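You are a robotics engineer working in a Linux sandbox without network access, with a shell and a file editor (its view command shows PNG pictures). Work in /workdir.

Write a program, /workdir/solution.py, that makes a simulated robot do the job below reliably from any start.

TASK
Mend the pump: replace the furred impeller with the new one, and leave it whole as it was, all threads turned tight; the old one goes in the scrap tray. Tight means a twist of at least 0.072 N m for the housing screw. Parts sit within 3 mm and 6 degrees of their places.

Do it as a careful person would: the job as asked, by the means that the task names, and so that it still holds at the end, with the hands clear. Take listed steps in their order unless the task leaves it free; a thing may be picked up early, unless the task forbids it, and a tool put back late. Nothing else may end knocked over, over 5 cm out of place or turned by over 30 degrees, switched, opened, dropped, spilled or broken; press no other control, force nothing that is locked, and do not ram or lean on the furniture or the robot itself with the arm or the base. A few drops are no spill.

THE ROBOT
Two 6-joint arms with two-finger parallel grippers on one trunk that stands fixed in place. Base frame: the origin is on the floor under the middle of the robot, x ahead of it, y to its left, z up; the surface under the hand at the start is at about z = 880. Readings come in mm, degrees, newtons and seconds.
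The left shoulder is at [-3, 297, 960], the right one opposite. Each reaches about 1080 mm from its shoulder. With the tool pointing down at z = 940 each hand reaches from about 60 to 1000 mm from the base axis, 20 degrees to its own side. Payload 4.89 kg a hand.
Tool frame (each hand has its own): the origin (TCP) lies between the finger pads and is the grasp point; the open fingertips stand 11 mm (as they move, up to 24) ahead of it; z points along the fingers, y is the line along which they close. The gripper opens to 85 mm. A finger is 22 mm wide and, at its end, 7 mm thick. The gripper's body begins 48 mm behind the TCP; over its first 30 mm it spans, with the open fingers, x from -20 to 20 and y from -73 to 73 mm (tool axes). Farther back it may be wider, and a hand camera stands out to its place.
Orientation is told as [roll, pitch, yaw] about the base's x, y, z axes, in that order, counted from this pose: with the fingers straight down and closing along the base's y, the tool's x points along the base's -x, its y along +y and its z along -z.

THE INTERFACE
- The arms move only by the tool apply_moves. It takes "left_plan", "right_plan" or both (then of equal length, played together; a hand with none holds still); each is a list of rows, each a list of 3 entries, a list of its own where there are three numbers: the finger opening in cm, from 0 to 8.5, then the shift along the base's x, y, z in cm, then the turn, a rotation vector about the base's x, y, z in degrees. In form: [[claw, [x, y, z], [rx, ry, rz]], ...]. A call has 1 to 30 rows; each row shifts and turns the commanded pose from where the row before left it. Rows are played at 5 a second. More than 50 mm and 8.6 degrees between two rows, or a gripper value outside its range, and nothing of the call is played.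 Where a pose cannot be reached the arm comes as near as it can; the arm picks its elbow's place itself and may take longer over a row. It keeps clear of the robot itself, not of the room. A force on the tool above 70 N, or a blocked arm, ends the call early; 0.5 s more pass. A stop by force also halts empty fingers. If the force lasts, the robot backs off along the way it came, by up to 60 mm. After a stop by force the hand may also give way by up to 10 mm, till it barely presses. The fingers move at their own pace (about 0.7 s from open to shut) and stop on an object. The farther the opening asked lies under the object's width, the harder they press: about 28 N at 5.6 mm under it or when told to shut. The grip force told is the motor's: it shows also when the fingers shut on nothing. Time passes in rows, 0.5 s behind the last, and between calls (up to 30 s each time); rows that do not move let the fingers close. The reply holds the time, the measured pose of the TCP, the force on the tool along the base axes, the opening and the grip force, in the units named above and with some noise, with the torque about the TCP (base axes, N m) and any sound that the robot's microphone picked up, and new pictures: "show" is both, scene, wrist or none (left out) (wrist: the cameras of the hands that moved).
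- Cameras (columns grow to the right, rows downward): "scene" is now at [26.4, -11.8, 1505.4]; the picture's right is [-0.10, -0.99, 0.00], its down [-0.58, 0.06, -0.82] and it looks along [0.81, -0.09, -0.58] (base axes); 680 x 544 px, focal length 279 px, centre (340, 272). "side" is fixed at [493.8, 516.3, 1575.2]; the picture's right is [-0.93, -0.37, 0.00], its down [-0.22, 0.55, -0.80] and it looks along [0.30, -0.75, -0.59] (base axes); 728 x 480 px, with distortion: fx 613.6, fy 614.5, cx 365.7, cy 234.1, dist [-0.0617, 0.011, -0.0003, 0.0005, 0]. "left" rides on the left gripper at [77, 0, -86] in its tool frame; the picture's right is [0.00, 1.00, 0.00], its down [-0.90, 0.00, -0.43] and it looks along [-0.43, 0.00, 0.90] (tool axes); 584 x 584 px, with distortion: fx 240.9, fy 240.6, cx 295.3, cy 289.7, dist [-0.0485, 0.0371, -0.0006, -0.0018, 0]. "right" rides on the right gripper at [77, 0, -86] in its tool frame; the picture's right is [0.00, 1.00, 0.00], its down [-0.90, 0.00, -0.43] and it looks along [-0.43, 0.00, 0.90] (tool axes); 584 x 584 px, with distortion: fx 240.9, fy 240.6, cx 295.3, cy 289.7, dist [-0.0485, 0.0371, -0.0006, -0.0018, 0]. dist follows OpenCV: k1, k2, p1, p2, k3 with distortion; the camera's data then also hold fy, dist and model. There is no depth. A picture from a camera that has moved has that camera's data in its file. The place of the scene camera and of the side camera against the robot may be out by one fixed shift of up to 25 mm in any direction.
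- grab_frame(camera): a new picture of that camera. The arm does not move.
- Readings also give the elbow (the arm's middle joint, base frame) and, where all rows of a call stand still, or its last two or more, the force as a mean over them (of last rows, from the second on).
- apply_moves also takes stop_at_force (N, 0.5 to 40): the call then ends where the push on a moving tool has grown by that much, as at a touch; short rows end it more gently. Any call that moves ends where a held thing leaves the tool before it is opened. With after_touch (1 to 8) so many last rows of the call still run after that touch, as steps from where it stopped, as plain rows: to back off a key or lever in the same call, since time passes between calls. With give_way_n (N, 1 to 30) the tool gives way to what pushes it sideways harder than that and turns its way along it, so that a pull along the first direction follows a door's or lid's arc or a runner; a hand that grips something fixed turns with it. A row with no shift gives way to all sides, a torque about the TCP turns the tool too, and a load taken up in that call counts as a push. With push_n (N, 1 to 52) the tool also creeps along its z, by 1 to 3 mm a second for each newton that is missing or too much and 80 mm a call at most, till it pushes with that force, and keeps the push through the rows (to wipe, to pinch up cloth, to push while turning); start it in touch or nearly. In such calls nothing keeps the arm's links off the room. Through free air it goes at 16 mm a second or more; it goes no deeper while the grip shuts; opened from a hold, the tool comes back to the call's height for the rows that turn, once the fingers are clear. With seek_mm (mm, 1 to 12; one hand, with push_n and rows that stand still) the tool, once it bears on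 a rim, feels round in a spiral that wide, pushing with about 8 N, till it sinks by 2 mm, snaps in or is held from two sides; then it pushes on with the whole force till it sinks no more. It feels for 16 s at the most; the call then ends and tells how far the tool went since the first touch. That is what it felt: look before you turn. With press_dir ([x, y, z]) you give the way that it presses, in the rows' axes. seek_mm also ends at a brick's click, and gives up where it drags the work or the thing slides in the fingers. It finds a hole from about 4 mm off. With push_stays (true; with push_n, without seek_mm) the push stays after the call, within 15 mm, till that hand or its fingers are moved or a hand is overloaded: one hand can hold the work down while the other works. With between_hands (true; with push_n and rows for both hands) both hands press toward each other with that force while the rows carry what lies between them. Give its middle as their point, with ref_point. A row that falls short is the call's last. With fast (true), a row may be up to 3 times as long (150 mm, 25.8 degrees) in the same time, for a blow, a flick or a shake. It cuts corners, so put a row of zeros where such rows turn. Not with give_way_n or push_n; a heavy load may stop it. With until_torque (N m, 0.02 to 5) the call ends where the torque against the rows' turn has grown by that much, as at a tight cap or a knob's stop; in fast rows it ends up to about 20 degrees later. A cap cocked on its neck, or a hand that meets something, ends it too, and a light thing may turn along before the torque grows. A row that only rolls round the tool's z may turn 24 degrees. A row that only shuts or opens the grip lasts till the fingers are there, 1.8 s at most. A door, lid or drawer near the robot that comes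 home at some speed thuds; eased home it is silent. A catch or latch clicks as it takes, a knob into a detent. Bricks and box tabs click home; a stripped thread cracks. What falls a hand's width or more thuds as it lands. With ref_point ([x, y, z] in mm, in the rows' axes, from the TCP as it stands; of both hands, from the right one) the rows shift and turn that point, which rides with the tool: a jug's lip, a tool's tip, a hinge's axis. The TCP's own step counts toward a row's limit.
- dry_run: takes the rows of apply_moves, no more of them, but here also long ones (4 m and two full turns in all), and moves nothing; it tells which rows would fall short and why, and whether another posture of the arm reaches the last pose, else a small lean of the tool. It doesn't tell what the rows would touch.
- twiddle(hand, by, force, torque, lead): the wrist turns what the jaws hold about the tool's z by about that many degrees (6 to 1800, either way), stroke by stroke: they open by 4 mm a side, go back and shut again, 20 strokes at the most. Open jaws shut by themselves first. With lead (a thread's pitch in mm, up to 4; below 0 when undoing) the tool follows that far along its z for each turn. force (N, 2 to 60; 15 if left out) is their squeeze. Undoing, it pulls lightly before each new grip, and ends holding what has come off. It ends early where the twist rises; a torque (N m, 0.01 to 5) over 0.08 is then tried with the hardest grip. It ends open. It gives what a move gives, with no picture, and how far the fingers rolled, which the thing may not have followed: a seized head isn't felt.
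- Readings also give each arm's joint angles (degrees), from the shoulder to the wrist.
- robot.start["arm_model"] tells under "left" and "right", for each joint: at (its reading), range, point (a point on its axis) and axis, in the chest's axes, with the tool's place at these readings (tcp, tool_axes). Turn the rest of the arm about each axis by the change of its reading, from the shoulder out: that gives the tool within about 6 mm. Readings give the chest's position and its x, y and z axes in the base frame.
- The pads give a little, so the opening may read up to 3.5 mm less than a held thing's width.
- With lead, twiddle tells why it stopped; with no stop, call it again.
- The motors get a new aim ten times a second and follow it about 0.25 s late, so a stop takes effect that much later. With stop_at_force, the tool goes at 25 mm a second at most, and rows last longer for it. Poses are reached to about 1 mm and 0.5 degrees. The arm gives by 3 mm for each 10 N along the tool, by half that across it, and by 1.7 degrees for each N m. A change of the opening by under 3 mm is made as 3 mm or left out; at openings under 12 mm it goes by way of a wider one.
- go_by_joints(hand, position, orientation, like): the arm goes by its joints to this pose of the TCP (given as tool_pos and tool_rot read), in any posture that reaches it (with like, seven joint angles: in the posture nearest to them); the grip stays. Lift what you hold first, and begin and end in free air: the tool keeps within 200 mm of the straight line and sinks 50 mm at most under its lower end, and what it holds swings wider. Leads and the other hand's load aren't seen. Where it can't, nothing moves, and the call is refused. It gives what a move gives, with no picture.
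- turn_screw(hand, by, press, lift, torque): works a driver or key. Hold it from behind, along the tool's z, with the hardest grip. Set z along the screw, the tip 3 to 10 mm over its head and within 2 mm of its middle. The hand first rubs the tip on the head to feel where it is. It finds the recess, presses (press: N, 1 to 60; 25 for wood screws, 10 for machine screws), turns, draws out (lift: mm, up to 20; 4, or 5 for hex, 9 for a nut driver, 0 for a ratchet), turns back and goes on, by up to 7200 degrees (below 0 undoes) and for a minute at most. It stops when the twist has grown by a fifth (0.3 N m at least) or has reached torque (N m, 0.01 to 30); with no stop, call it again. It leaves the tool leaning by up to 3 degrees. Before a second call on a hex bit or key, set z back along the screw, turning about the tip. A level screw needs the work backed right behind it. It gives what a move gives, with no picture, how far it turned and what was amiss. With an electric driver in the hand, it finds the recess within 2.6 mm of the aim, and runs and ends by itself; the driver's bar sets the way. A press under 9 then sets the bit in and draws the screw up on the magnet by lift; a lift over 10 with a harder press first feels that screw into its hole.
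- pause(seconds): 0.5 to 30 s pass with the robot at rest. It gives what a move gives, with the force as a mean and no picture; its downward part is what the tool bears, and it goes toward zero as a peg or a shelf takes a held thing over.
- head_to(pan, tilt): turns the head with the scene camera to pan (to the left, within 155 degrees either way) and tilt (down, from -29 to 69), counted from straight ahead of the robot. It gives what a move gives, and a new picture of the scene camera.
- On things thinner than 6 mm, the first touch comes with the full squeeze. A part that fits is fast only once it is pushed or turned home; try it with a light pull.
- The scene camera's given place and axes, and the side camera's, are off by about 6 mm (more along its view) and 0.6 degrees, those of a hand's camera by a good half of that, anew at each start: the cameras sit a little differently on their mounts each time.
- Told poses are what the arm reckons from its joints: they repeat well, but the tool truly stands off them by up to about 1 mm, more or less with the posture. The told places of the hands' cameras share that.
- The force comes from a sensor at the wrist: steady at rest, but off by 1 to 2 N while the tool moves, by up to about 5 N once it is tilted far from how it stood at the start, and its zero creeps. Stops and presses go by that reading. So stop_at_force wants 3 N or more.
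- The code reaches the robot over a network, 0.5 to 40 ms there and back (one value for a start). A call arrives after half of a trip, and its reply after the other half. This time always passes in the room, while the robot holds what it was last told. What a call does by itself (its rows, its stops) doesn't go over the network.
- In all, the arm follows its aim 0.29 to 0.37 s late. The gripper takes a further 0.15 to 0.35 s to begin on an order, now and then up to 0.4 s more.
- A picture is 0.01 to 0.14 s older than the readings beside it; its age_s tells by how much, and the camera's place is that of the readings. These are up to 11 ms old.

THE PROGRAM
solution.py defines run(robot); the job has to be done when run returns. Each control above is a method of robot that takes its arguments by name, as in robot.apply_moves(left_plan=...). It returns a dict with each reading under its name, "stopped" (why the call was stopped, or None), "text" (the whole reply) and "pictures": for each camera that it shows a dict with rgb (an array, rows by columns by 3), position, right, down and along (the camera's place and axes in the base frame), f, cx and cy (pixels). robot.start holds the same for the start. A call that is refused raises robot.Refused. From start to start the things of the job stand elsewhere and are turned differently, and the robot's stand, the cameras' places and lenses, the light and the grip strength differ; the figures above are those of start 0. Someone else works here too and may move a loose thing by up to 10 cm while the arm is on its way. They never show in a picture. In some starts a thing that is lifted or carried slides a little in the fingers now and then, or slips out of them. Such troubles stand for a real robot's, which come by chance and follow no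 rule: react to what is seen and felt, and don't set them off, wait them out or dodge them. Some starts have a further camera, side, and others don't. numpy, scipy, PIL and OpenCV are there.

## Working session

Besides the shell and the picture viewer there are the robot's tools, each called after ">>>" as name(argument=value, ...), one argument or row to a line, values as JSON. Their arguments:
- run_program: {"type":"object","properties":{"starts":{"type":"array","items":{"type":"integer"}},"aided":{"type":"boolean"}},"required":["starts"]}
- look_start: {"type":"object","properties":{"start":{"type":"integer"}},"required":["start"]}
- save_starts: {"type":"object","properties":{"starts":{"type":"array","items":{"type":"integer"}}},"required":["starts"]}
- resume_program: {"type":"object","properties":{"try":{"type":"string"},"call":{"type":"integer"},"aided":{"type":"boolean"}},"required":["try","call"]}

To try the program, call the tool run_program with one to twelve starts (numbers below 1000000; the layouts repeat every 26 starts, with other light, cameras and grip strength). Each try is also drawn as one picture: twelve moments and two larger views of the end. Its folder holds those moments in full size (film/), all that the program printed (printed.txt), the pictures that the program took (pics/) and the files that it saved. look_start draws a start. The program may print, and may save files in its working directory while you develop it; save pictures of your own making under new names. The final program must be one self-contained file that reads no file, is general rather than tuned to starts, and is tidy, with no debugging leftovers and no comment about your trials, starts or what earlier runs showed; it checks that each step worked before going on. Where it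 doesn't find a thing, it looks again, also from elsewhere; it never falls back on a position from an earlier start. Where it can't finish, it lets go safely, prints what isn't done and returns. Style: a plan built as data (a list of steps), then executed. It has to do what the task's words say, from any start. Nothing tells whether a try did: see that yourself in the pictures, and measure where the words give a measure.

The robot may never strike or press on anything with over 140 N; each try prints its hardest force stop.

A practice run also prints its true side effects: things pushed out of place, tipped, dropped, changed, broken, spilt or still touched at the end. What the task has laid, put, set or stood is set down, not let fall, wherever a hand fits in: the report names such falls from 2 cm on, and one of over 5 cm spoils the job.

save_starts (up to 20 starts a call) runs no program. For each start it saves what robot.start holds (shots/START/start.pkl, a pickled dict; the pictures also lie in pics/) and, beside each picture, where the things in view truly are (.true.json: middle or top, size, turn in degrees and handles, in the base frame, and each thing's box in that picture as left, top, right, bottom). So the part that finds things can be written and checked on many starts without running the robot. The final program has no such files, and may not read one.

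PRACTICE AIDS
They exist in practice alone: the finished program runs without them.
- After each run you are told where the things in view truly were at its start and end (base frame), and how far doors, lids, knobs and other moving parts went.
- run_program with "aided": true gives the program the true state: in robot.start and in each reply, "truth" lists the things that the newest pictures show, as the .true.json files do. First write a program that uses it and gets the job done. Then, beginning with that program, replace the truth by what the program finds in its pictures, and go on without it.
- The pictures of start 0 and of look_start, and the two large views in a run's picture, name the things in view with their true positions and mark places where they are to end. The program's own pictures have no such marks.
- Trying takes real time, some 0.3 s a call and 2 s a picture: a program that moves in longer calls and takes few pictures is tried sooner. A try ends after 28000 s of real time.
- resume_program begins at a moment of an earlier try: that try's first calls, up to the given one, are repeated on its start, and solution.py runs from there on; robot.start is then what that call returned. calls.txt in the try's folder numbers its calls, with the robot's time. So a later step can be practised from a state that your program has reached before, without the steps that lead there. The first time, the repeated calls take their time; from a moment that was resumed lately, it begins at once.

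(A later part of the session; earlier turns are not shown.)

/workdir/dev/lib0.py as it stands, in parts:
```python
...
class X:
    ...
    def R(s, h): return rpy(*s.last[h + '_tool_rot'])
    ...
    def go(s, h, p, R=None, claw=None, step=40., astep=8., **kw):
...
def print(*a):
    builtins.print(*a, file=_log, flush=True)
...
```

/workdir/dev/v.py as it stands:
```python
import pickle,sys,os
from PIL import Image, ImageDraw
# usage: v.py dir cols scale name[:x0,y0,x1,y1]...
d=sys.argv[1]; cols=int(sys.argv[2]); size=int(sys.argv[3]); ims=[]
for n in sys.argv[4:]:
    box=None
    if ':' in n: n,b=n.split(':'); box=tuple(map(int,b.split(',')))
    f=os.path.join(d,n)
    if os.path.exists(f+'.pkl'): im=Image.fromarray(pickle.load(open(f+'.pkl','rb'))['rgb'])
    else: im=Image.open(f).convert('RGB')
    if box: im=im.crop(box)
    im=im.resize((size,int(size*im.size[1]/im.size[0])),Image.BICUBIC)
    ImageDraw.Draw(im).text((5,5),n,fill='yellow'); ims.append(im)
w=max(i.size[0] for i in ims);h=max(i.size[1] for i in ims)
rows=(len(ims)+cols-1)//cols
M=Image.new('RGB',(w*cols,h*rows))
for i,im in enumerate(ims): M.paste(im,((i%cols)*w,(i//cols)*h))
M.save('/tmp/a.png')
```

>>> resume_program(
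  try="004_start22",
  call=28,
  aided=true,
)

```text
start 22: the program ran to its end; ended at 237 s after 16 calls; force stops 0; side effects: drainpump driver is still touched; picture: runs/005_start22/film.png
truly, at the start (base frame, mm): new impeller middle [725.0, -50.0, 903.0], turned -90.0 degrees; strainer middle [745.0, 80.0, 981.0], turned -90.0 degrees; pump housing middle [736.0, 80.0, 998.0], turned -90.0 degrees; housing screw middle [745.0, 128.0, 957.0], turned -90.0 degrees; housing screw middle [745.0, 32.0, 957.0], turned -90.0 degrees; furred impeller middle [745.0, 80.0, 969.0], turned -90.0 degrees; drainpump scrap top [755.0, 270.0, 894.0], turned -90.0 degrees; scrap tray middle [755.0, 270.0, 904.0], turned -90.0 degrees; pump motor middle [745.0, 80.0, 934.0], turned -90.0 degrees
truly, at the end (base frame, mm): new impeller middle [725.0, -50.0, 903.0], turned -90.0 degrees; strainer middle [745.0, 79.0, 981.0], turned -90.0 degrees; pump housing middle [736.0, 79.0, 998.0], turned -90.0 degrees; housing screw middle [745.0, 127.0, 957.0], turned 36.0 degrees; housing screw middle [745.0, 31.0, 957.0], turned -90.0 degrees; furred impeller middle [745.0, 79.0, 969.0], turned -90.0 degrees; drainpump scrap top [755.0, 270.0, 894.0], turned -90.0 degrees; cross screwdriver middle [724.0, 122.0, 1063.0], turned -132.0 degrees; pump motor middle [745.0, 79.0, 934.0], turned -90.0 degrees; drain pump job board middle [755.0, 80.0, 893.0], turned -90.0 degrees; scrap tray middle [755.0, 270.0, 904.0], turned -90.0 degrees; drain pump leaflet middle [1012.0, 150.0, 1013.0], turned -91.0 degrees; washed stamp middle [900.0, -260.0, 915.0], turned -90.0 degrees; ticket printer power switch middle [1054.0, -200.0, 944.0], turned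 to -0.0 degrees (shut 0.0, open 24.0)
truly, parts that move: ticket printer power switch turns from 0 (shut) to 24 (open) degrees: -0 at the start, -0 to -0 on the way, -0 at the end; ticket printer lid turns from 0 (shut) to 95 (open) degrees: -0 at the start, -0 to -0 on the way, -0 at the end
```

```bash
cd /workdir; R=$(ls -d runs/* | tail -1); cat $R/log.txt; tail -2 $R/calls.txt; python3 dev/v.py $R 3 500 c0:220,190,360,330 c1:220,190,360,330 c2:220,190,360,330 c3:220,190,360,330 c4:220,190,360,330
```

```text
 t 37.1 left [746.0, 128.9, 1134.1] [0.0, -0.3, -0.3] F [-0.3, 0.2, -0.4] T [-0.04, -0.05, 0.02] op 30.0 20.8 J [12.7, 35.4, 0.0, 44.4, 80.1, 90.1, 12.4] None
 t 99.8 left [745.0, 133.0, 1124.9] [-1.3, -0.7, -30.7] F [0.3, 0.0, -0.6] T [-0.02, 0.0, 0.0] op 29.3 20.7 J [11.8, 34.4, 0.0, 47.4, 82.1, 88.5, -18.9] the bit has found no recess
    X turned: 0.0 | stopped: the bit has found no recess {'stopped': 'the bit has found no recess', 'turned': 0.0}
    T housing screw [745.0, 128.0, 957.0] -101.0 0 [949.0, 965.0]
    T housing screw [745.0, 32.0, 957.0] -90.0 0 [949.0, 965.0]
    T cross screwdriver [743.0, 130.0, 1064.0] -100.0 87 [961.0, 1167.0]
    T pump motor [745.0, 80.0, 934.0] -90.0 0 [890.0, 978.0]
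 t 111.8 left [737.8, 132.1, 1125.0] [-1.0, -0.3, 120.6] F [-0.1, 0.0, -0.7] T [-0.05, -0.17, 0.01] op 29.3 21.2 J [12.8, 33.4, 0.0, 49.0, 82.9, 90.9, 133.4] the bit has left its recess
    X turned: -128.0 | stopped: the bit has left its recess {'stopped': 'the bit has left its recess', 'turned': -128.0}
    T housing screw [745.0, 128.0, 957.0] 36.0 0 [949.0, 965.0]
    T housing screw [745.0, 32.0, 957.0] -90.0 0 [949.0, 965.0]
    T cross screwdriver [743.0, 131.0, 1065.0] -3.0 87 [961.0, 1168.0]
    T pump motor [745.0, 80.0, 934.0] -90.0 0 [890.0, 978.0]
 t 174.6 left [736.2, 126.8, 1123.5] [-2.3, -0.9, -32.3] F [-0.2, -0.1, -0.5] T [0.1, -0.06, 0.0] op 29.3 20.3 J [12.2, 33.4, 0.0, 49.3, 82.7, 87.6, -20.1] the bit has found no recess
    X turned: 0.0 | stopped: the bit has found no recess {'stopped': 'the bit has found no recess', 'turned': 0.0}
    T housing screw [745.0, 128.0, 957.0] 36.0 0 [949.0, 965.0]
    T housing screw [745.0, 32.0, 957.0] -90.0 0 [949.0, 965.0]
    T cross screwdriver [730.0, 124.0, 1063.0] -144.0 85 [960.0, 1167.0]
    T pump motor [745.0, 80.0, 934.0] -90.0 0 [890.0, 978.0]
 t 237.1 left [729.4, 126.6, 1123.3] [-2.1, -1.0, -13.8] F [-0.4, 0.8, 1.0] T [0.01, 0.07, -0.02] op 29.3 20.8 J [12.4, 31.7, 0.0, 52.2, 84.9, 87.9, -1.4] the bit has found no recess
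    X turned: 0.0 | stopped: the bit has found no recess {'stopped': 'the bit has found no recess', 'turned': 0.0}
    T housing screw [745.0, 127.0, 957.0] 36.0 0 [949.0, 965.0]
    T housing screw [745.0, 31.0, 957.0] -90.0 0 [949.0, 965.0]
    T cross screwdriver [724.0, 122.0, 1063.0] -132.0 85 [960.0, 1167.0]
    T pump motor [745.0, 79.0, 934.0] -90.0 0 [890.0, 978.0]
43 237.1 s grab_frame
44 237.2 s grab_frame
```

View /tmp/a.png

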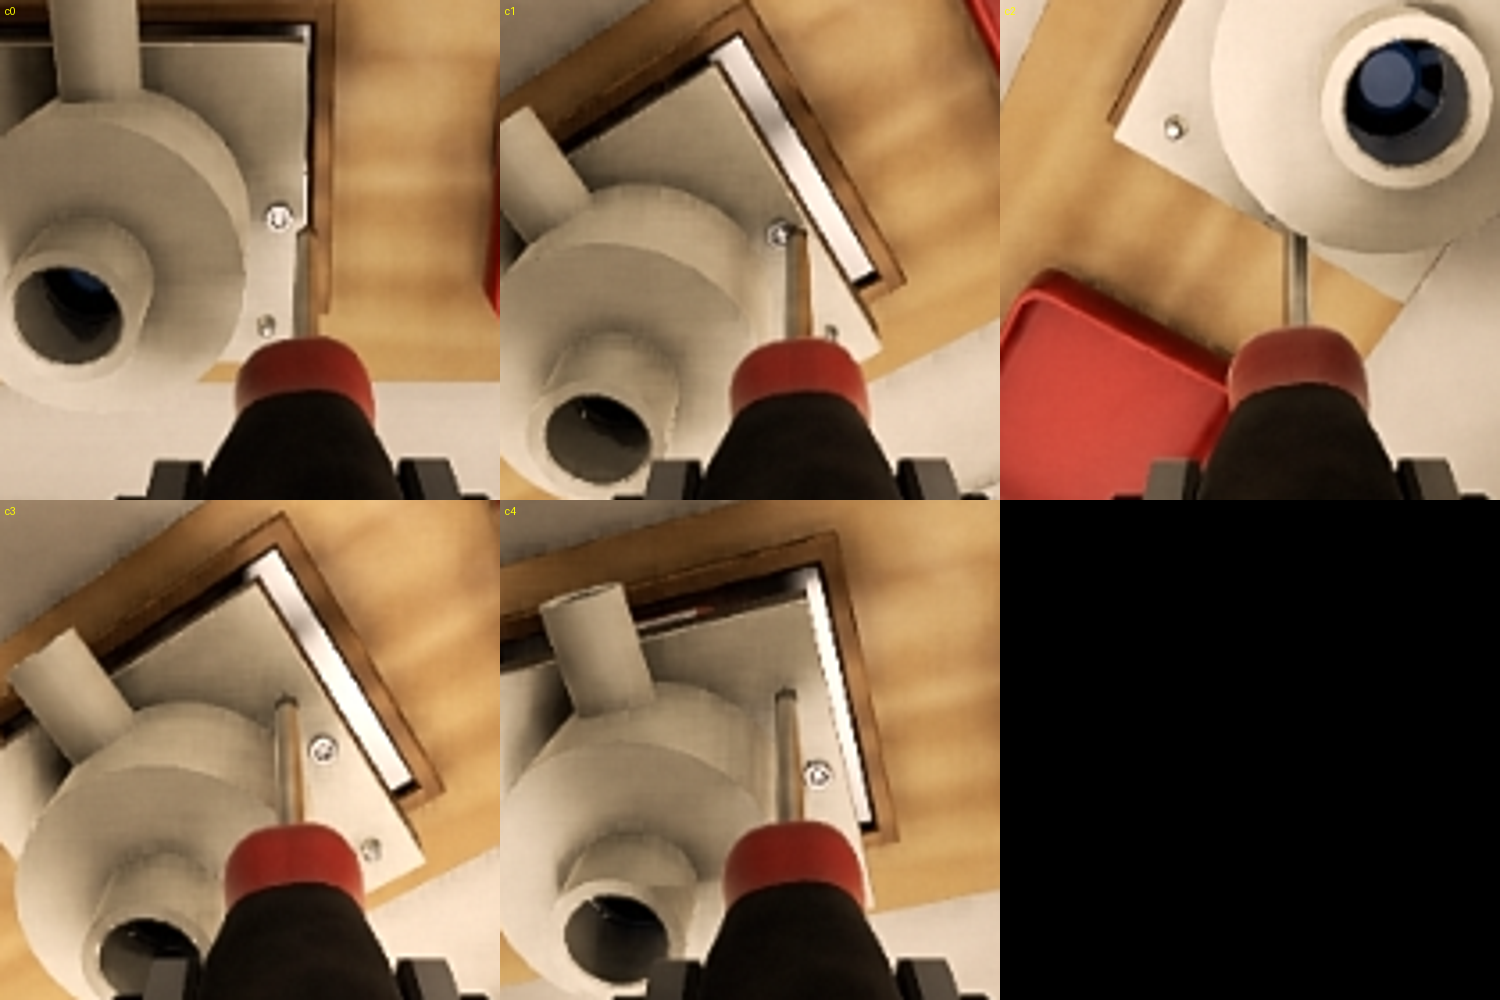

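```bash
cd /workdir; cat > dev/cam.py <<'E'
import numpy as np, cv2, pickle, os
from scipy.spatial.transform import Rotation as Rot
from PIL import Image, ImageDraw
R0=np.diag([-1.,1,-1])
def rpy(r,p,y): return Rot.from_euler('xyz',[r,p,y],degrees=True).as_matrix()@R0
def rotv(v): return Rot.from_rotvec(np.asarray(v,float),degrees=True).as_matrix()
class View:
    def __init__(s,p,corr=None):
        if isinstance(p,str): p=pickle.load(open(p+'.pkl','rb'))
        s.p=p; s.rgb=p['rgb']; s.c0=np.array(p['position'],float)
        s.R0=Rot.from_matrix(np.array([p['right'],p['down'],p['along']]).T).as_matrix()
        s.K=np.array([[p['f'],0,p['cx']],[0,p.get('fy',p['f']),p['cy']],[0,0,1]]); s.d=np.array(p.get('dist',[0]*5),float)
        s.set(np.zeros(6) if corr is None else corr)
    def set(s,corr):
        s.c=s.c0+s.R0@corr[:3]; s.R=s.R0@rotv(corr[3:])
    def proj(s,X):
        q=(np.asarray(X,float)-s.c)@s.R; x=q[...,0]/q[...,2]; y=q[...,1]/q[...,2]
        k1,k2,p1,p2,k3=s.d; r=x*x+y*y; k=1+r*(k1+r*(k2+r*k3))
        return np.stack([s.K[0,0]*(x*k+2*p1*x*y+p2*(r+2*x*x))+s.K[0,2], s.K[1,1]*(y*k+p1*(r+2*y*y)+2*p2*x*y)+s.K[1,2]],-1)
    def ray(s,uv):
        uv=np.asarray(uv,float); n=cv2.undistortPointsIter(uv.reshape(-1,1,2),s.K,s.d,None,None,(3,30,1e-9)).reshape(uv.shape)
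        return np.concatenate([n,np.ones(uv.shape[:-1]+(1,))],-1)@s.R.T
    def onz(s,uv,z):
        r=s.ray(uv); return s.c+r*((z-s.c[2])/r[...,2:3])
    def plane(s,o,u,v,nu,nv):
        a,b=np.meshgrid(np.arange(nu),np.arange(nv)); uv=s.proj(np.asarray(o)+a[...,None]*np.asarray(u)+b[...,None]*np.asarray(v)).astype(np.float32)
        return cv2.remap(s.rgb,uv[...,0],uv[...,1],cv2.INTER_CUBIC)
def zoom(rgb,box,k,grid=10):
    im=Image.fromarray(rgb).crop(box); im=im.resize((im.size[0]*k,im.size[1]*k),Image.BICUBIC); d=ImageDraw.Draw(im)
    if grid:
        for x in range(-(-box[0]//grid)*grid,box[2],grid): X=(x-box[0]+.5)*k; d.line([X,0,X,8],fill='cyan'); d.text((X+2,8),str(x),fill='cyan')
        for y in range(-(-box[1]//grid)*grid,box[3],grid): Y=(y-box[1]+.5)*k; d.line([0,Y,8,Y],fill='cyan'); d.text((10,Y-5),str(y),fill='cyan')
    return im
def mont(ims,cols,out='/tmp/a.png'):
    ims=[Image.fromarray(i) if isinstance(i,np.ndarray) else i for i in ims]
    w=max(i.size[0] for i in ims);h=max(i.size[1] for i in ims); rows=(len(ims)+cols-1)//cols
    M=Image.new('RGB',(w*cols,h*rows))
    for i,im in enumerate(ims): M.paste(im,((i%cols)*w,(i//cols)*h))
    M.save(out)
E
cd dev; python3 - <<'E'
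from cam import *
a=View('../runs/005_start22/c0'); b=View('../runs/004_start22/b10'); c=View('../runs/004_start22/b9')
print(a.proj([745,128,965]), a.proj([745,128,971]),a.proj([745,129,965]),a.proj([746,128,965]))
mont([zoom(a.rgb,(280,235,330,295),12),zoom(b.rgb,(280,235,330,295),12),zoom(c.rgb,(275,75,325,135),12)],3)
E
```

```text
[293.62468439 251.48624346] [293.59204735 253.11571864] [294.54143382 251.48365548] [293.63092541 252.37105181]
```

View /tmp/a.png

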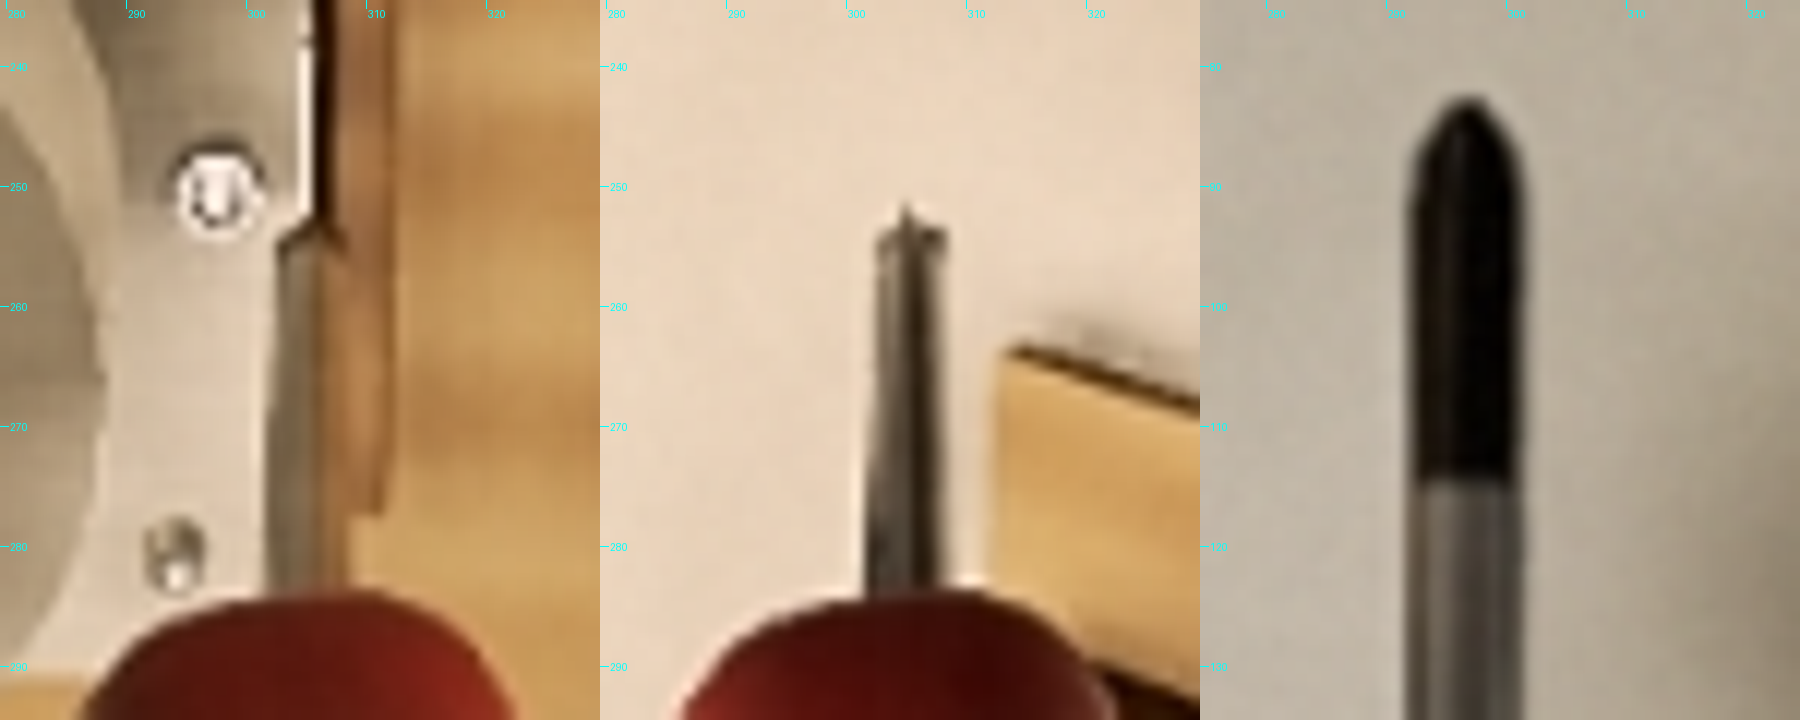

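```bash
cd /workdir/dev; cat > ba0.py <<'E'
from cam import *
from scipy.optimize import least_squares
import sys
def sift_ba(V, mask_fn=None):
    sift=cv2.SIFT_create(contrastThreshold=0.02); F=[]
    for v in V:
        g=cv2.cvtColor(v.rgb,cv2.COLOR_RGB2GRAY)
        k,d=sift.detectAndCompute(g,None); F.append((np.array([x.pt for x in k])-0.25,d))
    M=[]
    for i in range(len(V)):
        for j in range(i):
            if np.linalg.norm(V[i].c-V[j].c)<20: continue
            m=cv2.BFMatcher().knnMatch(F[i][1],F[j][1],k=2)
            for a,b in m:
                if a.distance<0.8*b.distance:
                    p,q=F[i][0][a.queryIdx],F[j][0][a.trainIdx]
                    if np.linalg.norm(p-q)>3: M.append((i,j,*p,*q))
    M=np.array(M); I=M[:,0].astype(int); J=M[:,1].astype(int)
    n1=np.array([V[i].ray(m[2:4])@V[i].R for i,m in zip(I,M)]); n2=np.array([V[j].ray(m[4:6])@V[j].R for j,m in zip(J,M)])
    def geo(c):
        for v in V: v.set(c)
        R=np.array([v.R for v in V]); C=np.array([v.c for v in V])
        a=np.einsum('nij,nj->ni',R[I],n1); b=np.einsum('nij,nj->ni',R[J],n2); w=C[J]-C[I]
        n=np.cross(a,b); nn=(n*n).sum(1)
        s=(np.cross(w,b)*n).sum(1)/nn; t=(np.cross(w,a)*n).sum(1)/nn
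        return (w*n).sum(1)/np.sqrt(nn)/np.sqrt(s*s+t*t)*241,s,t,C[I]+a*s[:,None]
    e,s,t,X=geo(np.zeros(6)); ok=(abs(e)<8)&(s>50)&(t>50)&(X[:,2]>870)&(X[:,2]<1200)
    c=np.zeros(6)
    for sc in (2,.7,.3):
        c=least_squares(lambda c:np.r_[geo(c)[0][ok],c/[40,40,40,4,4,4]],c,loss='cauchy',f_scale=sc).x
    e=geo(c)[0][ok]; print('n',ok.sum(),'med',np.median(abs(e)),c.round(2))
    return c
if __name__=='__main__':
    V=[View(f'../runs/003_start0/a{i}') for i in range(10)]
    c=sift_ba(V); np.save('c0.npy',c)
    P=np.array([795,-120,0.])
    ims=[V[i].plane(P+[110,300,890],[0,-.5,0],[-.5,0,0],1200,440) for i in (0,6,1,7)]
    for im in ims:
        cv2.rectangle(im,(40,30),(1160,370),(0,255,0),1)
    mont(ims,1)
E
python3 ba0.py
```

```text
n 913 med 0.38011485277873935 [ 3.01  1.88 -4.64 -0.11  0.36  0.31]
```

View /tmp/a.png

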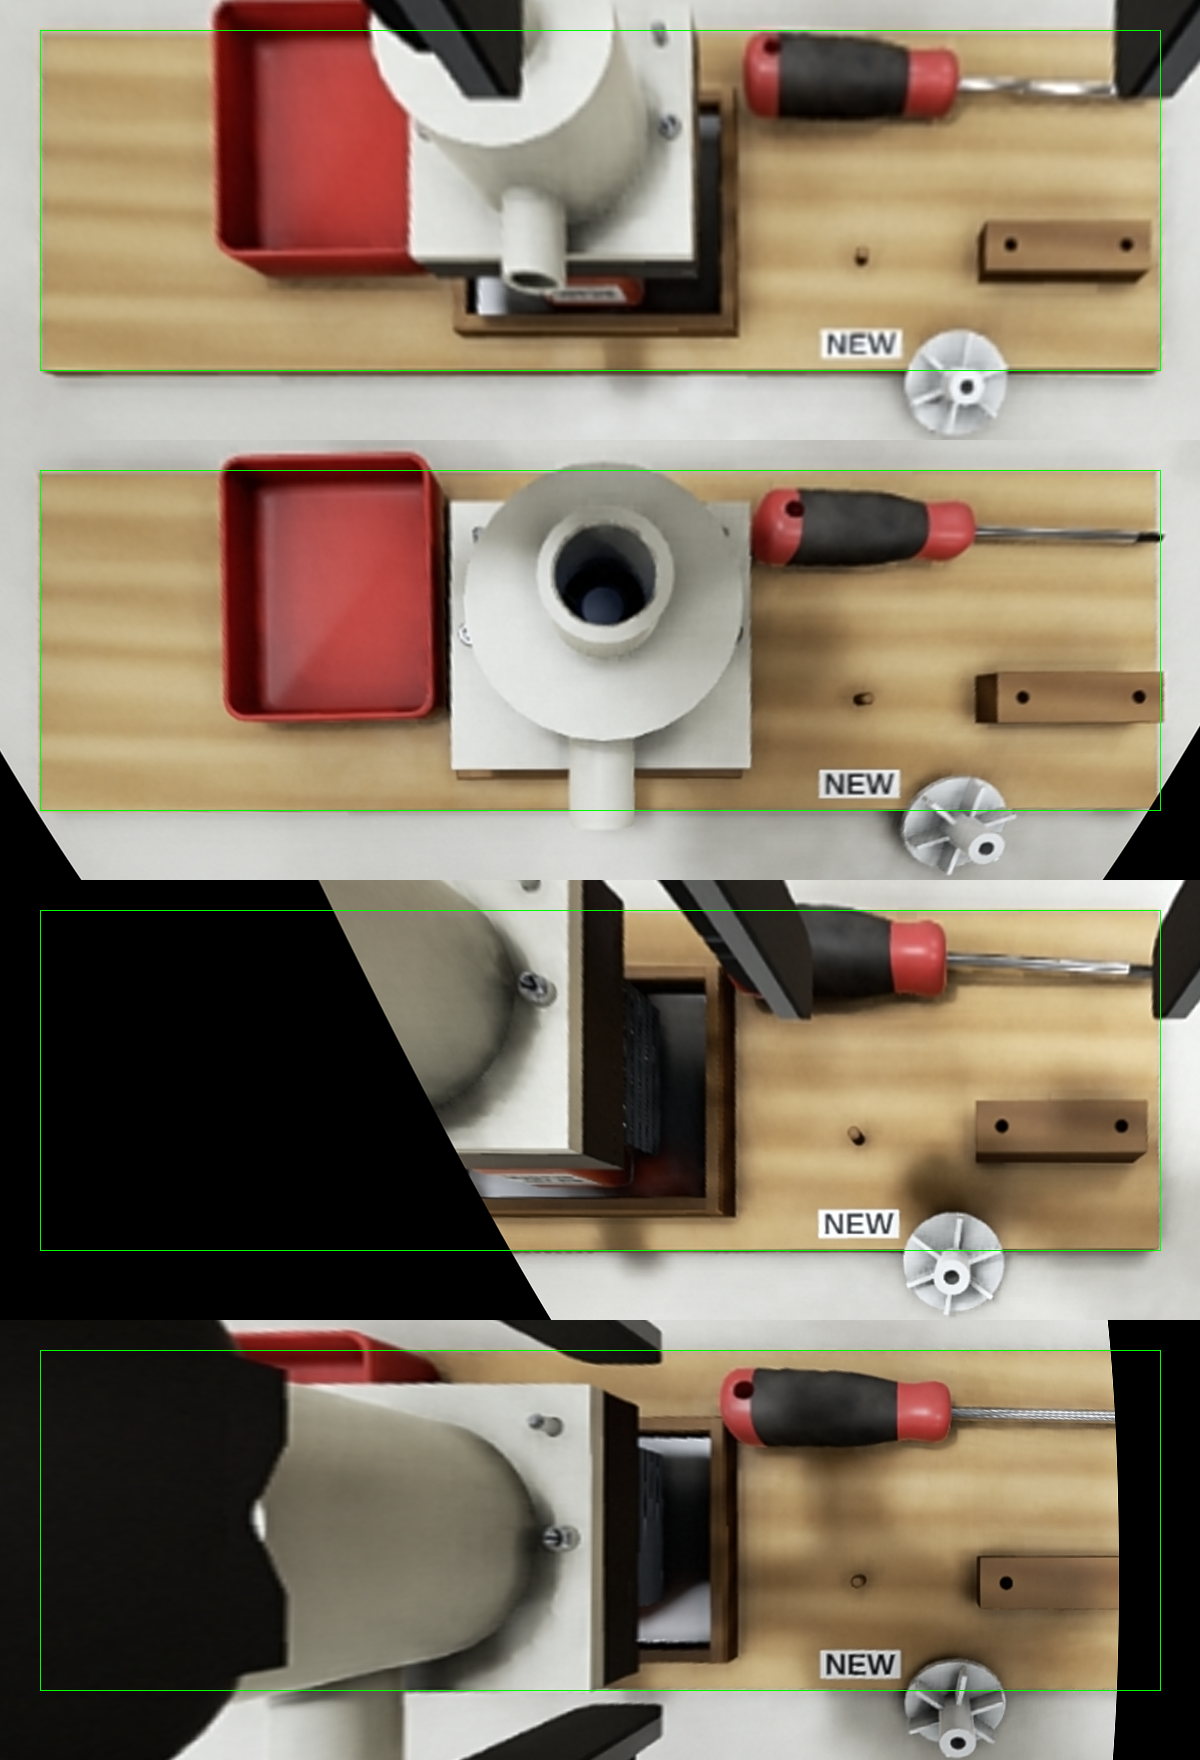

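```bash
cd /workdir/dev; python3 - <<'E'
from cam import *
c=np.load('c0.npy'); P=np.array([795,-120,0.])
V=[View(f'../runs/003_start0/a{i}',c) for i in range(10)]
ims=[]
for i in (7,2,6):
    v=V[i]
    # plane through the driver's axis, facing the camera
    e=P+[60,-73,907]; d=np.array([0,-1,-0.055]); d/=np.linalg.norm(d)
    n=v.c-e; n-=d*(n@d); n/=np.linalg.norm(n); w=np.cross(n,d)
    k=8
    im=v.plane(e-10*d-25*w,d/k,w/k,220*k,50*k).copy()
    for s in range(0,211,10): cv2.line(im,((s+10)*k,0),((s+10)*k,14),(0,255,255)); cv2.putText(im,str(s),((s+10)*k,26),0,.4,(0,255,255))
    for r in (-17,-15,0,15,17): cv2.line(im,(0,(25+r)*k),(220*k,(25+r)*k),(0,255,0))
    ims.append(im); print(n)
mont(ims,1)
E
```

```text
[-0.30988126 -0.05221373  0.94934047]
[-0.78028702 -0.03434628  0.62447779]
[-0.35023132 -0.05143874  0.93524974]
```

View /tmp/a.png

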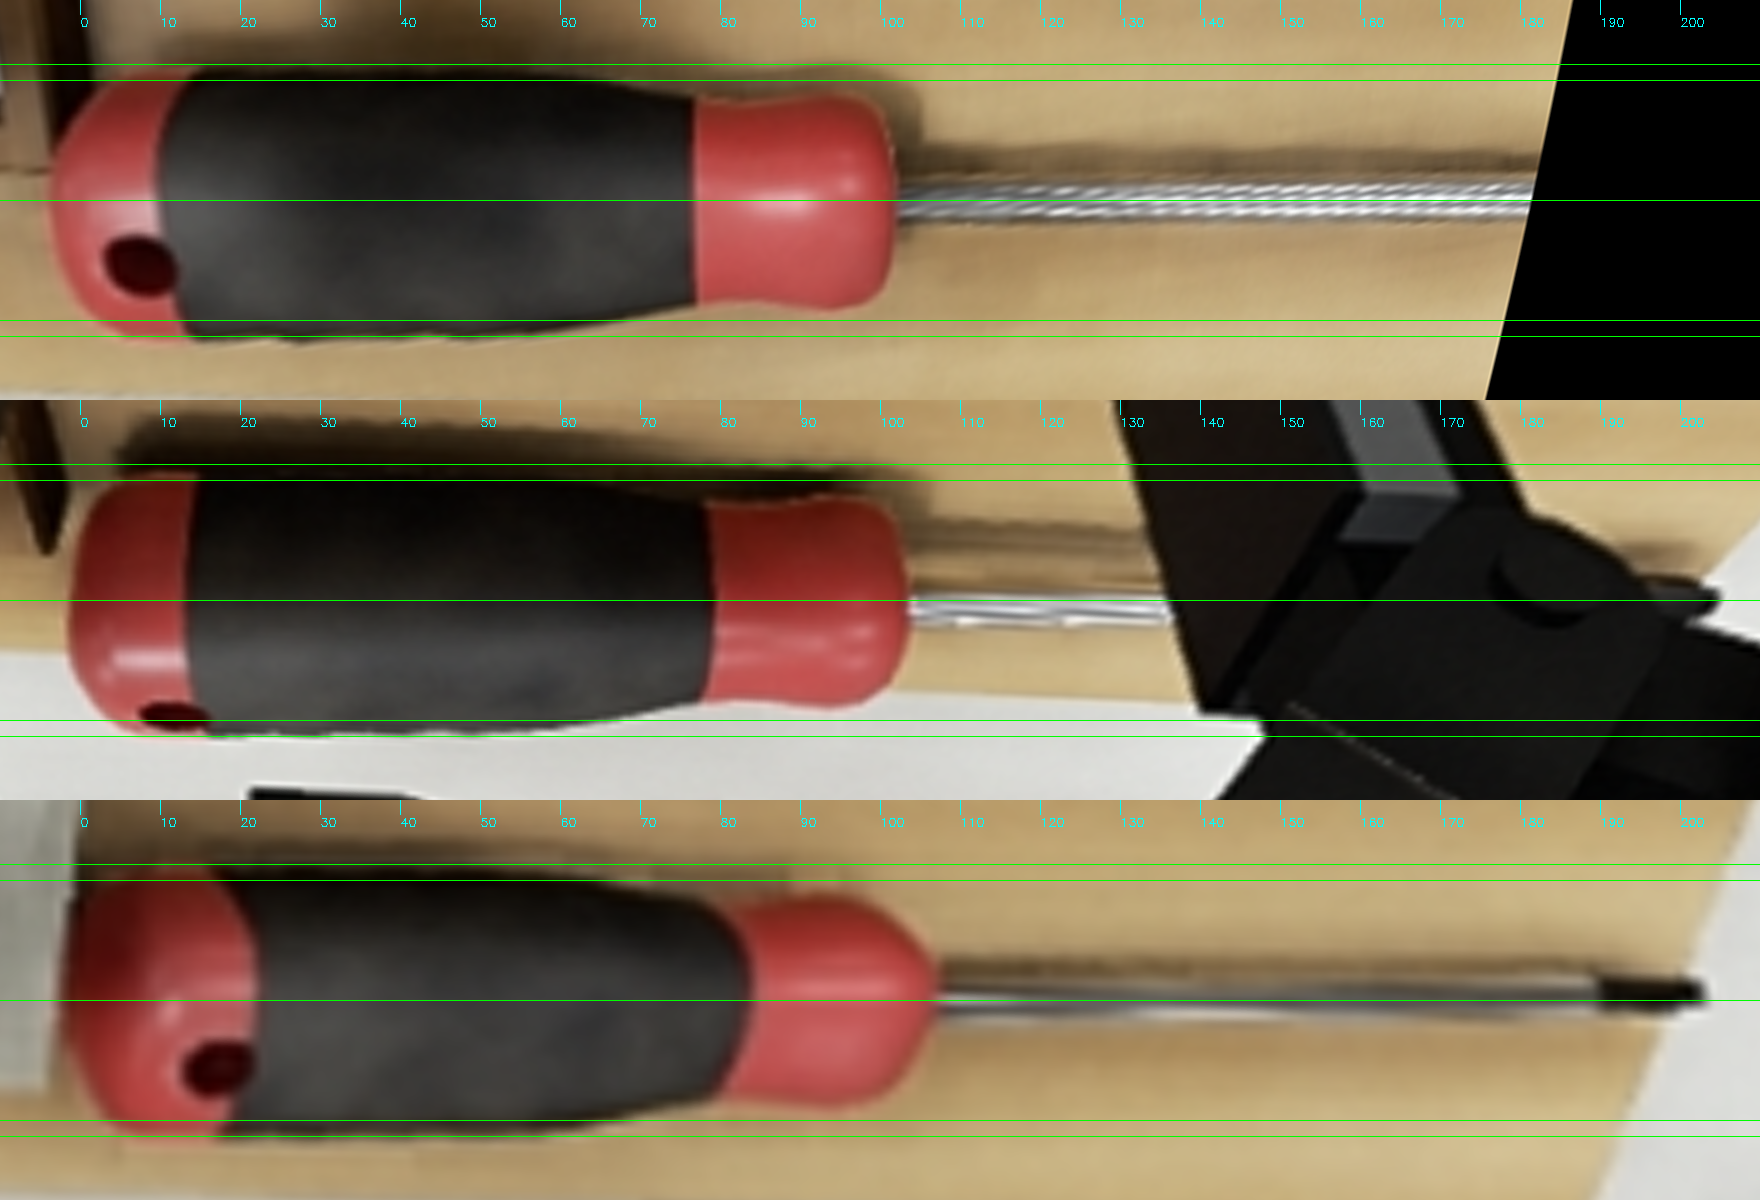

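```bash
cd /workdir; cat dev/lib0.py - > solution.py <<'E'
def run(robot):
    x = X(robot); h = 'right'
    def s(tag): print(tag, x.last['t'], x.last[h+'_tool_pos'], x.last[h+'_tool_rot'], x.last[h+'_wrist_force'])
    def mv(rows, **k):
        x.last = robot.apply_moves(right_plan=[[8.5, [a/10 for a in r[:3]], list(r[3:6]) or [0,0,0]] for r in rows], **k)
    x.go(h, [760, -300, 1000], rpy(0,0,0)); s('go')
    for i in range(2): x.last = robot.pause(seconds=0.5); s('pause')
    mv([[0,0,0]]); s('zero')
    x.go(h, [760, -300, 1000], rpy(0,0,0)); s('go again')
    x.go(h, [760, -300, 1000], rpy(0,0,0)); s('go again')
    for i in range(3): mv([[.3,0,0]]); s('+.3x')
    for i in range(3): mv([[0,.3,0]]); s('+.3y')
    mv([[0,40,0]]*2); s('+80y')
    mv([[0,0,0]]); s('zero')
    mv([[0,-40,0]]*2+[[0,0,0]]*2); s('-80y and zeros')
    mv([[0,0,0]]); s('zero')
    mv([[0,0,-5]]*4); s('-20z')
    mv([[0,0,5]]*4); s('+20z')
    mv([[0,0,0,0,0,24]]*4); s('yaw96')
    mv([[0,0,0]]); s('zero')
    mv([[0,0,0,0,0,-24]]*8, fast=True); s('yaw-192 fast')
    mv([[0,0,0]]); s('zero')
    try:
        mv([[0,0,0,0,0,48]]*2, fast=True); s('yaw48x2 fast')
    except robot.Refused as e: print('refused', e)
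    print(robot.dry_run(right_plan=[[8.5,[30,0,0],[0,0,0]]])['text'])
    o = robot.dry_run(right_plan=[[8.5,[3,0,0],[0,0,0]]]); print({k: v for k, v in o.items() if k != 'truth'})
E
```

```text
(no output)
```

>>> run_program(
  starts=[0],
)

```text
start 0: the program ran to its end; ended at 24 s after 25 calls; force stops 0; side effects: none; picture: runs/006_start0/film.png
truly, at the start (base frame, mm): new impeller middle [710.0, -297.0, 901.0], turned 110.0 degrees; pump housing middle [786.0, -120.0, 998.0], turned -90.0 degrees; housing screw middle [795.0, -72.0, 957.0], turned -90.0 degrees; housing screw middle [795.0, -168.0, 957.0], turned -90.0 degrees; drainpump scrap top [825.0, 3.0, 894.0], turned -179.0 degrees; cross screwdriver middle [855.0, -295.0, 905.0], turned -90.0 degrees; washed stamp middle [950.0, -460.0, 915.0], turned -90.0 degrees
truly, at the end (base frame, mm): new impeller middle [710.0, -297.0, 901.0], turned 110.0 degrees; pump housing middle [786.0, -120.0, 998.0], turned -90.0 degrees; housing screw middle [795.0, -72.0, 957.0], turned -90.0 degrees; housing screw middle [795.0, -168.0, 957.0], turned -90.0 degrees; drainpump scrap top [825.0, 3.0, 894.0], turned -179.0 degrees; cross screwdriver middle [855.0, -295.0, 905.0], turned -90.0 degrees; pump motor middle [795.0, -120.0, 934.0], turned -90.0 degrees; drain pump job board middle [805.0, -120.0, 893.0], turned -90.0 degrees; washed stamp middle [950.0, -460.0, 915.0], turned -90.0 degrees; scrap tray middle [825.0, 3.0, 904.0], turned -179.0 degrees; ticket printer power switch middle [1105.0, -400.0, 944.0], turned to -0.0 degrees (shut 0.0, open 24.0); drain pump leaflet middle [1068.0, -64.0, 1013.0], turned -90.0 degrees; ticket printer print key middle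 [1145.0, -398.0, 992.0], slid to -0.0 (shut 0.0, open 3.0); ticket printer middle [1200.0, -360.0, 935.0], turned -90.0 degrees
truly, parts that move: ticket printer power switch turns from 0 (shut) to 24 (open) degrees: -0 at the start, -0 to -0 on the way, -0 at the end; ticket printer print key slides from 0 (shut) to 3 (open) mm: -0 at the start, -0 to -0 on the way, -0 at the end
```

```bash
cd /workdir; R=$(ls -d runs/* | tail -1); cat $R/log.txt
```

```text
go 2.1 [760.0, -299.0, 1000.2] [-0.1, 0.1, 0.0] [0.3, -0.4, -0.1]
pause 3.1 [759.8, -299.7, 1000.3] [0.0, 0.0, 0.0] [0.2, -0.3, -0.2]
pause 4.1 [759.8, -299.7, 1000.3] [0.0, 0.0, 0.0] [0.1, -0.1, -0.2]
zero 5.0 [759.8, -299.7, 1000.3] [0.0, 0.0, 0.0] [0.3, 0.2, -0.1]
go again 5.8 [759.8, -299.7, 1000.3] [0.0, 0.0, 0.0] [0.3, -0.1, 0.0]
go again 6.7 [760.4, -300.5, 999.3] [0.0, 0.0, 0.0] [0.1, 0.4, 0.2]
+.3x 7.5 [760.3, -300.4, 999.4] [0.0, 0.0, 0.0] [-0.2, 0.2, 0.0]
+.3x 8.3 [761.3, -300.5, 999.4] [0.0, 0.0, 0.0] [-0.1, 0.4, 0.3]
+.3x 9.2 [761.4, -300.5, 999.5] [0.0, 0.0, 0.0] [0.1, 0.4, -0.1]
+.3y 10.0 [761.4, -300.5, 999.5] [0.0, 0.0, 0.0] [0.3, 0.5, -0.1]
+.3y 10.9 [761.7, -299.7, 999.6] [0.0, 0.0, 0.0] [-0.1, 0.0, 0.3]
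+.3y 11.7 [761.7, -299.6, 999.6] [0.0, 0.0, 0.0] [-0.1, 0.2, 0.2]
+80y 12.8 [761.4, -219.2, 999.7] [-0.2, 0.0, 0.0] [0.6, -0.1, 0.1]
zero 13.6 [761.4, -219.4, 999.6] [0.0, 0.0, 0.0] [0.3, -0.5, -0.3]
-80y and zeros 15.1 [761.5, -299.6, 999.6] [0.0, 0.0, 0.0] [-0.1, -0.2, 0.4]
zero 15.9 [761.5, -299.5, 999.5] [0.0, 0.0, 0.0] [0.1, 0.0, 0.1]
-20z 17.3 [761.9, -299.4, 979.9] [0.0, -0.1, 0.0] [0.0, 0.4, 0.8]
+20z 18.8 [761.2, -299.3, 999.3] [0.0, 0.0, 0.0] [0.2, -0.2, 0.0]
yaw96 20.2 [761.2, -299.2, 999.2] [0.1, -0.1, 96.1] [0.4, 0.0, -0.1]
zero 21.1 [761.2, -299.3, 999.3] [0.1, -0.1, 95.8] [0.4, 0.3, 0.0]
yaw-192 fast 23.3 [761.2, -299.3, 999.3] [-0.1, -0.1, -95.9] [0.3, 0.0, 0.3]
zero 24.1 [761.2, -299.3, 999.3] [-0.1, -0.1, -95.9] [0.2, -0.1, 0.3]
refused row 1 steps farther than a row can; nothing moved
right hand would fall short: row 1 (row 1: joint 3 at its end (1 is at the shoulder); short by 132.0 mm and 0.0 degrees; no clear posture reaches the last pose from here)
{'stopped': None, 'text': 'every row is in reach', 'every row is in reach': '', 'pictures': {}}
```

```bash
cd /workdir/dev; python3 - <<'E'
from cam import *
c=np.load('c0.npy'); P=np.array([795,-120,0.])
V=[View(f'../runs/003_start0/a{i}',c) for i in range(10)]
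def circ(o,r,u=(1,0,0),v=(0,1,0)):
    a=np.linspace(0,2*np.pi,49)[:,None]; return P+o+r*(np.cos(a)*np.array(u)+np.sin(a)*np.array(v))
def rect(a,b,z):
    c=np.array([[a,b,z],[a,-b,z],[-a,-b,z],[-a,b,z],[a,b,z]],float); t=np.linspace(0,1,10)[:,None]
    return P+np.vstack([c[i]*(1-t)+c[i+1]*t for i in range(4)])
M=[rect(50,56,961),rect(50,56,956),rect(50,56,940),circ([0,0,961],40),circ([0,0,1015],40),circ([0,0,1040],16),circ([0,0,1040],12),circ([0,48,961],4.5),circ([0,-48,961],4.5),circ([0,-48,965],3),circ([-68,0,990],11,(0,1,0),(0,0,1)),circ([36,-44,961],2.5),circ([36,44,961],2.5)]
ims=[]
for i,box in ((7,(190,280,410,450)),(8,(190,280,410,450)),(6,(190,120,410,300)),(0,(270,240,490,400))):
    k=4; im=np.array(zoom(V[i].rgb,box,k,0))
    for m in M:
        uv=(V[i].proj(m)-box[:2]+.5)*k
        cv2.polylines(im,[np.int32(uv*16)],False,(0,255,0),1,cv2.LINE_AA,4)
    ims.append(im)
mont(ims,2)
E
```

```text
(no output)
```

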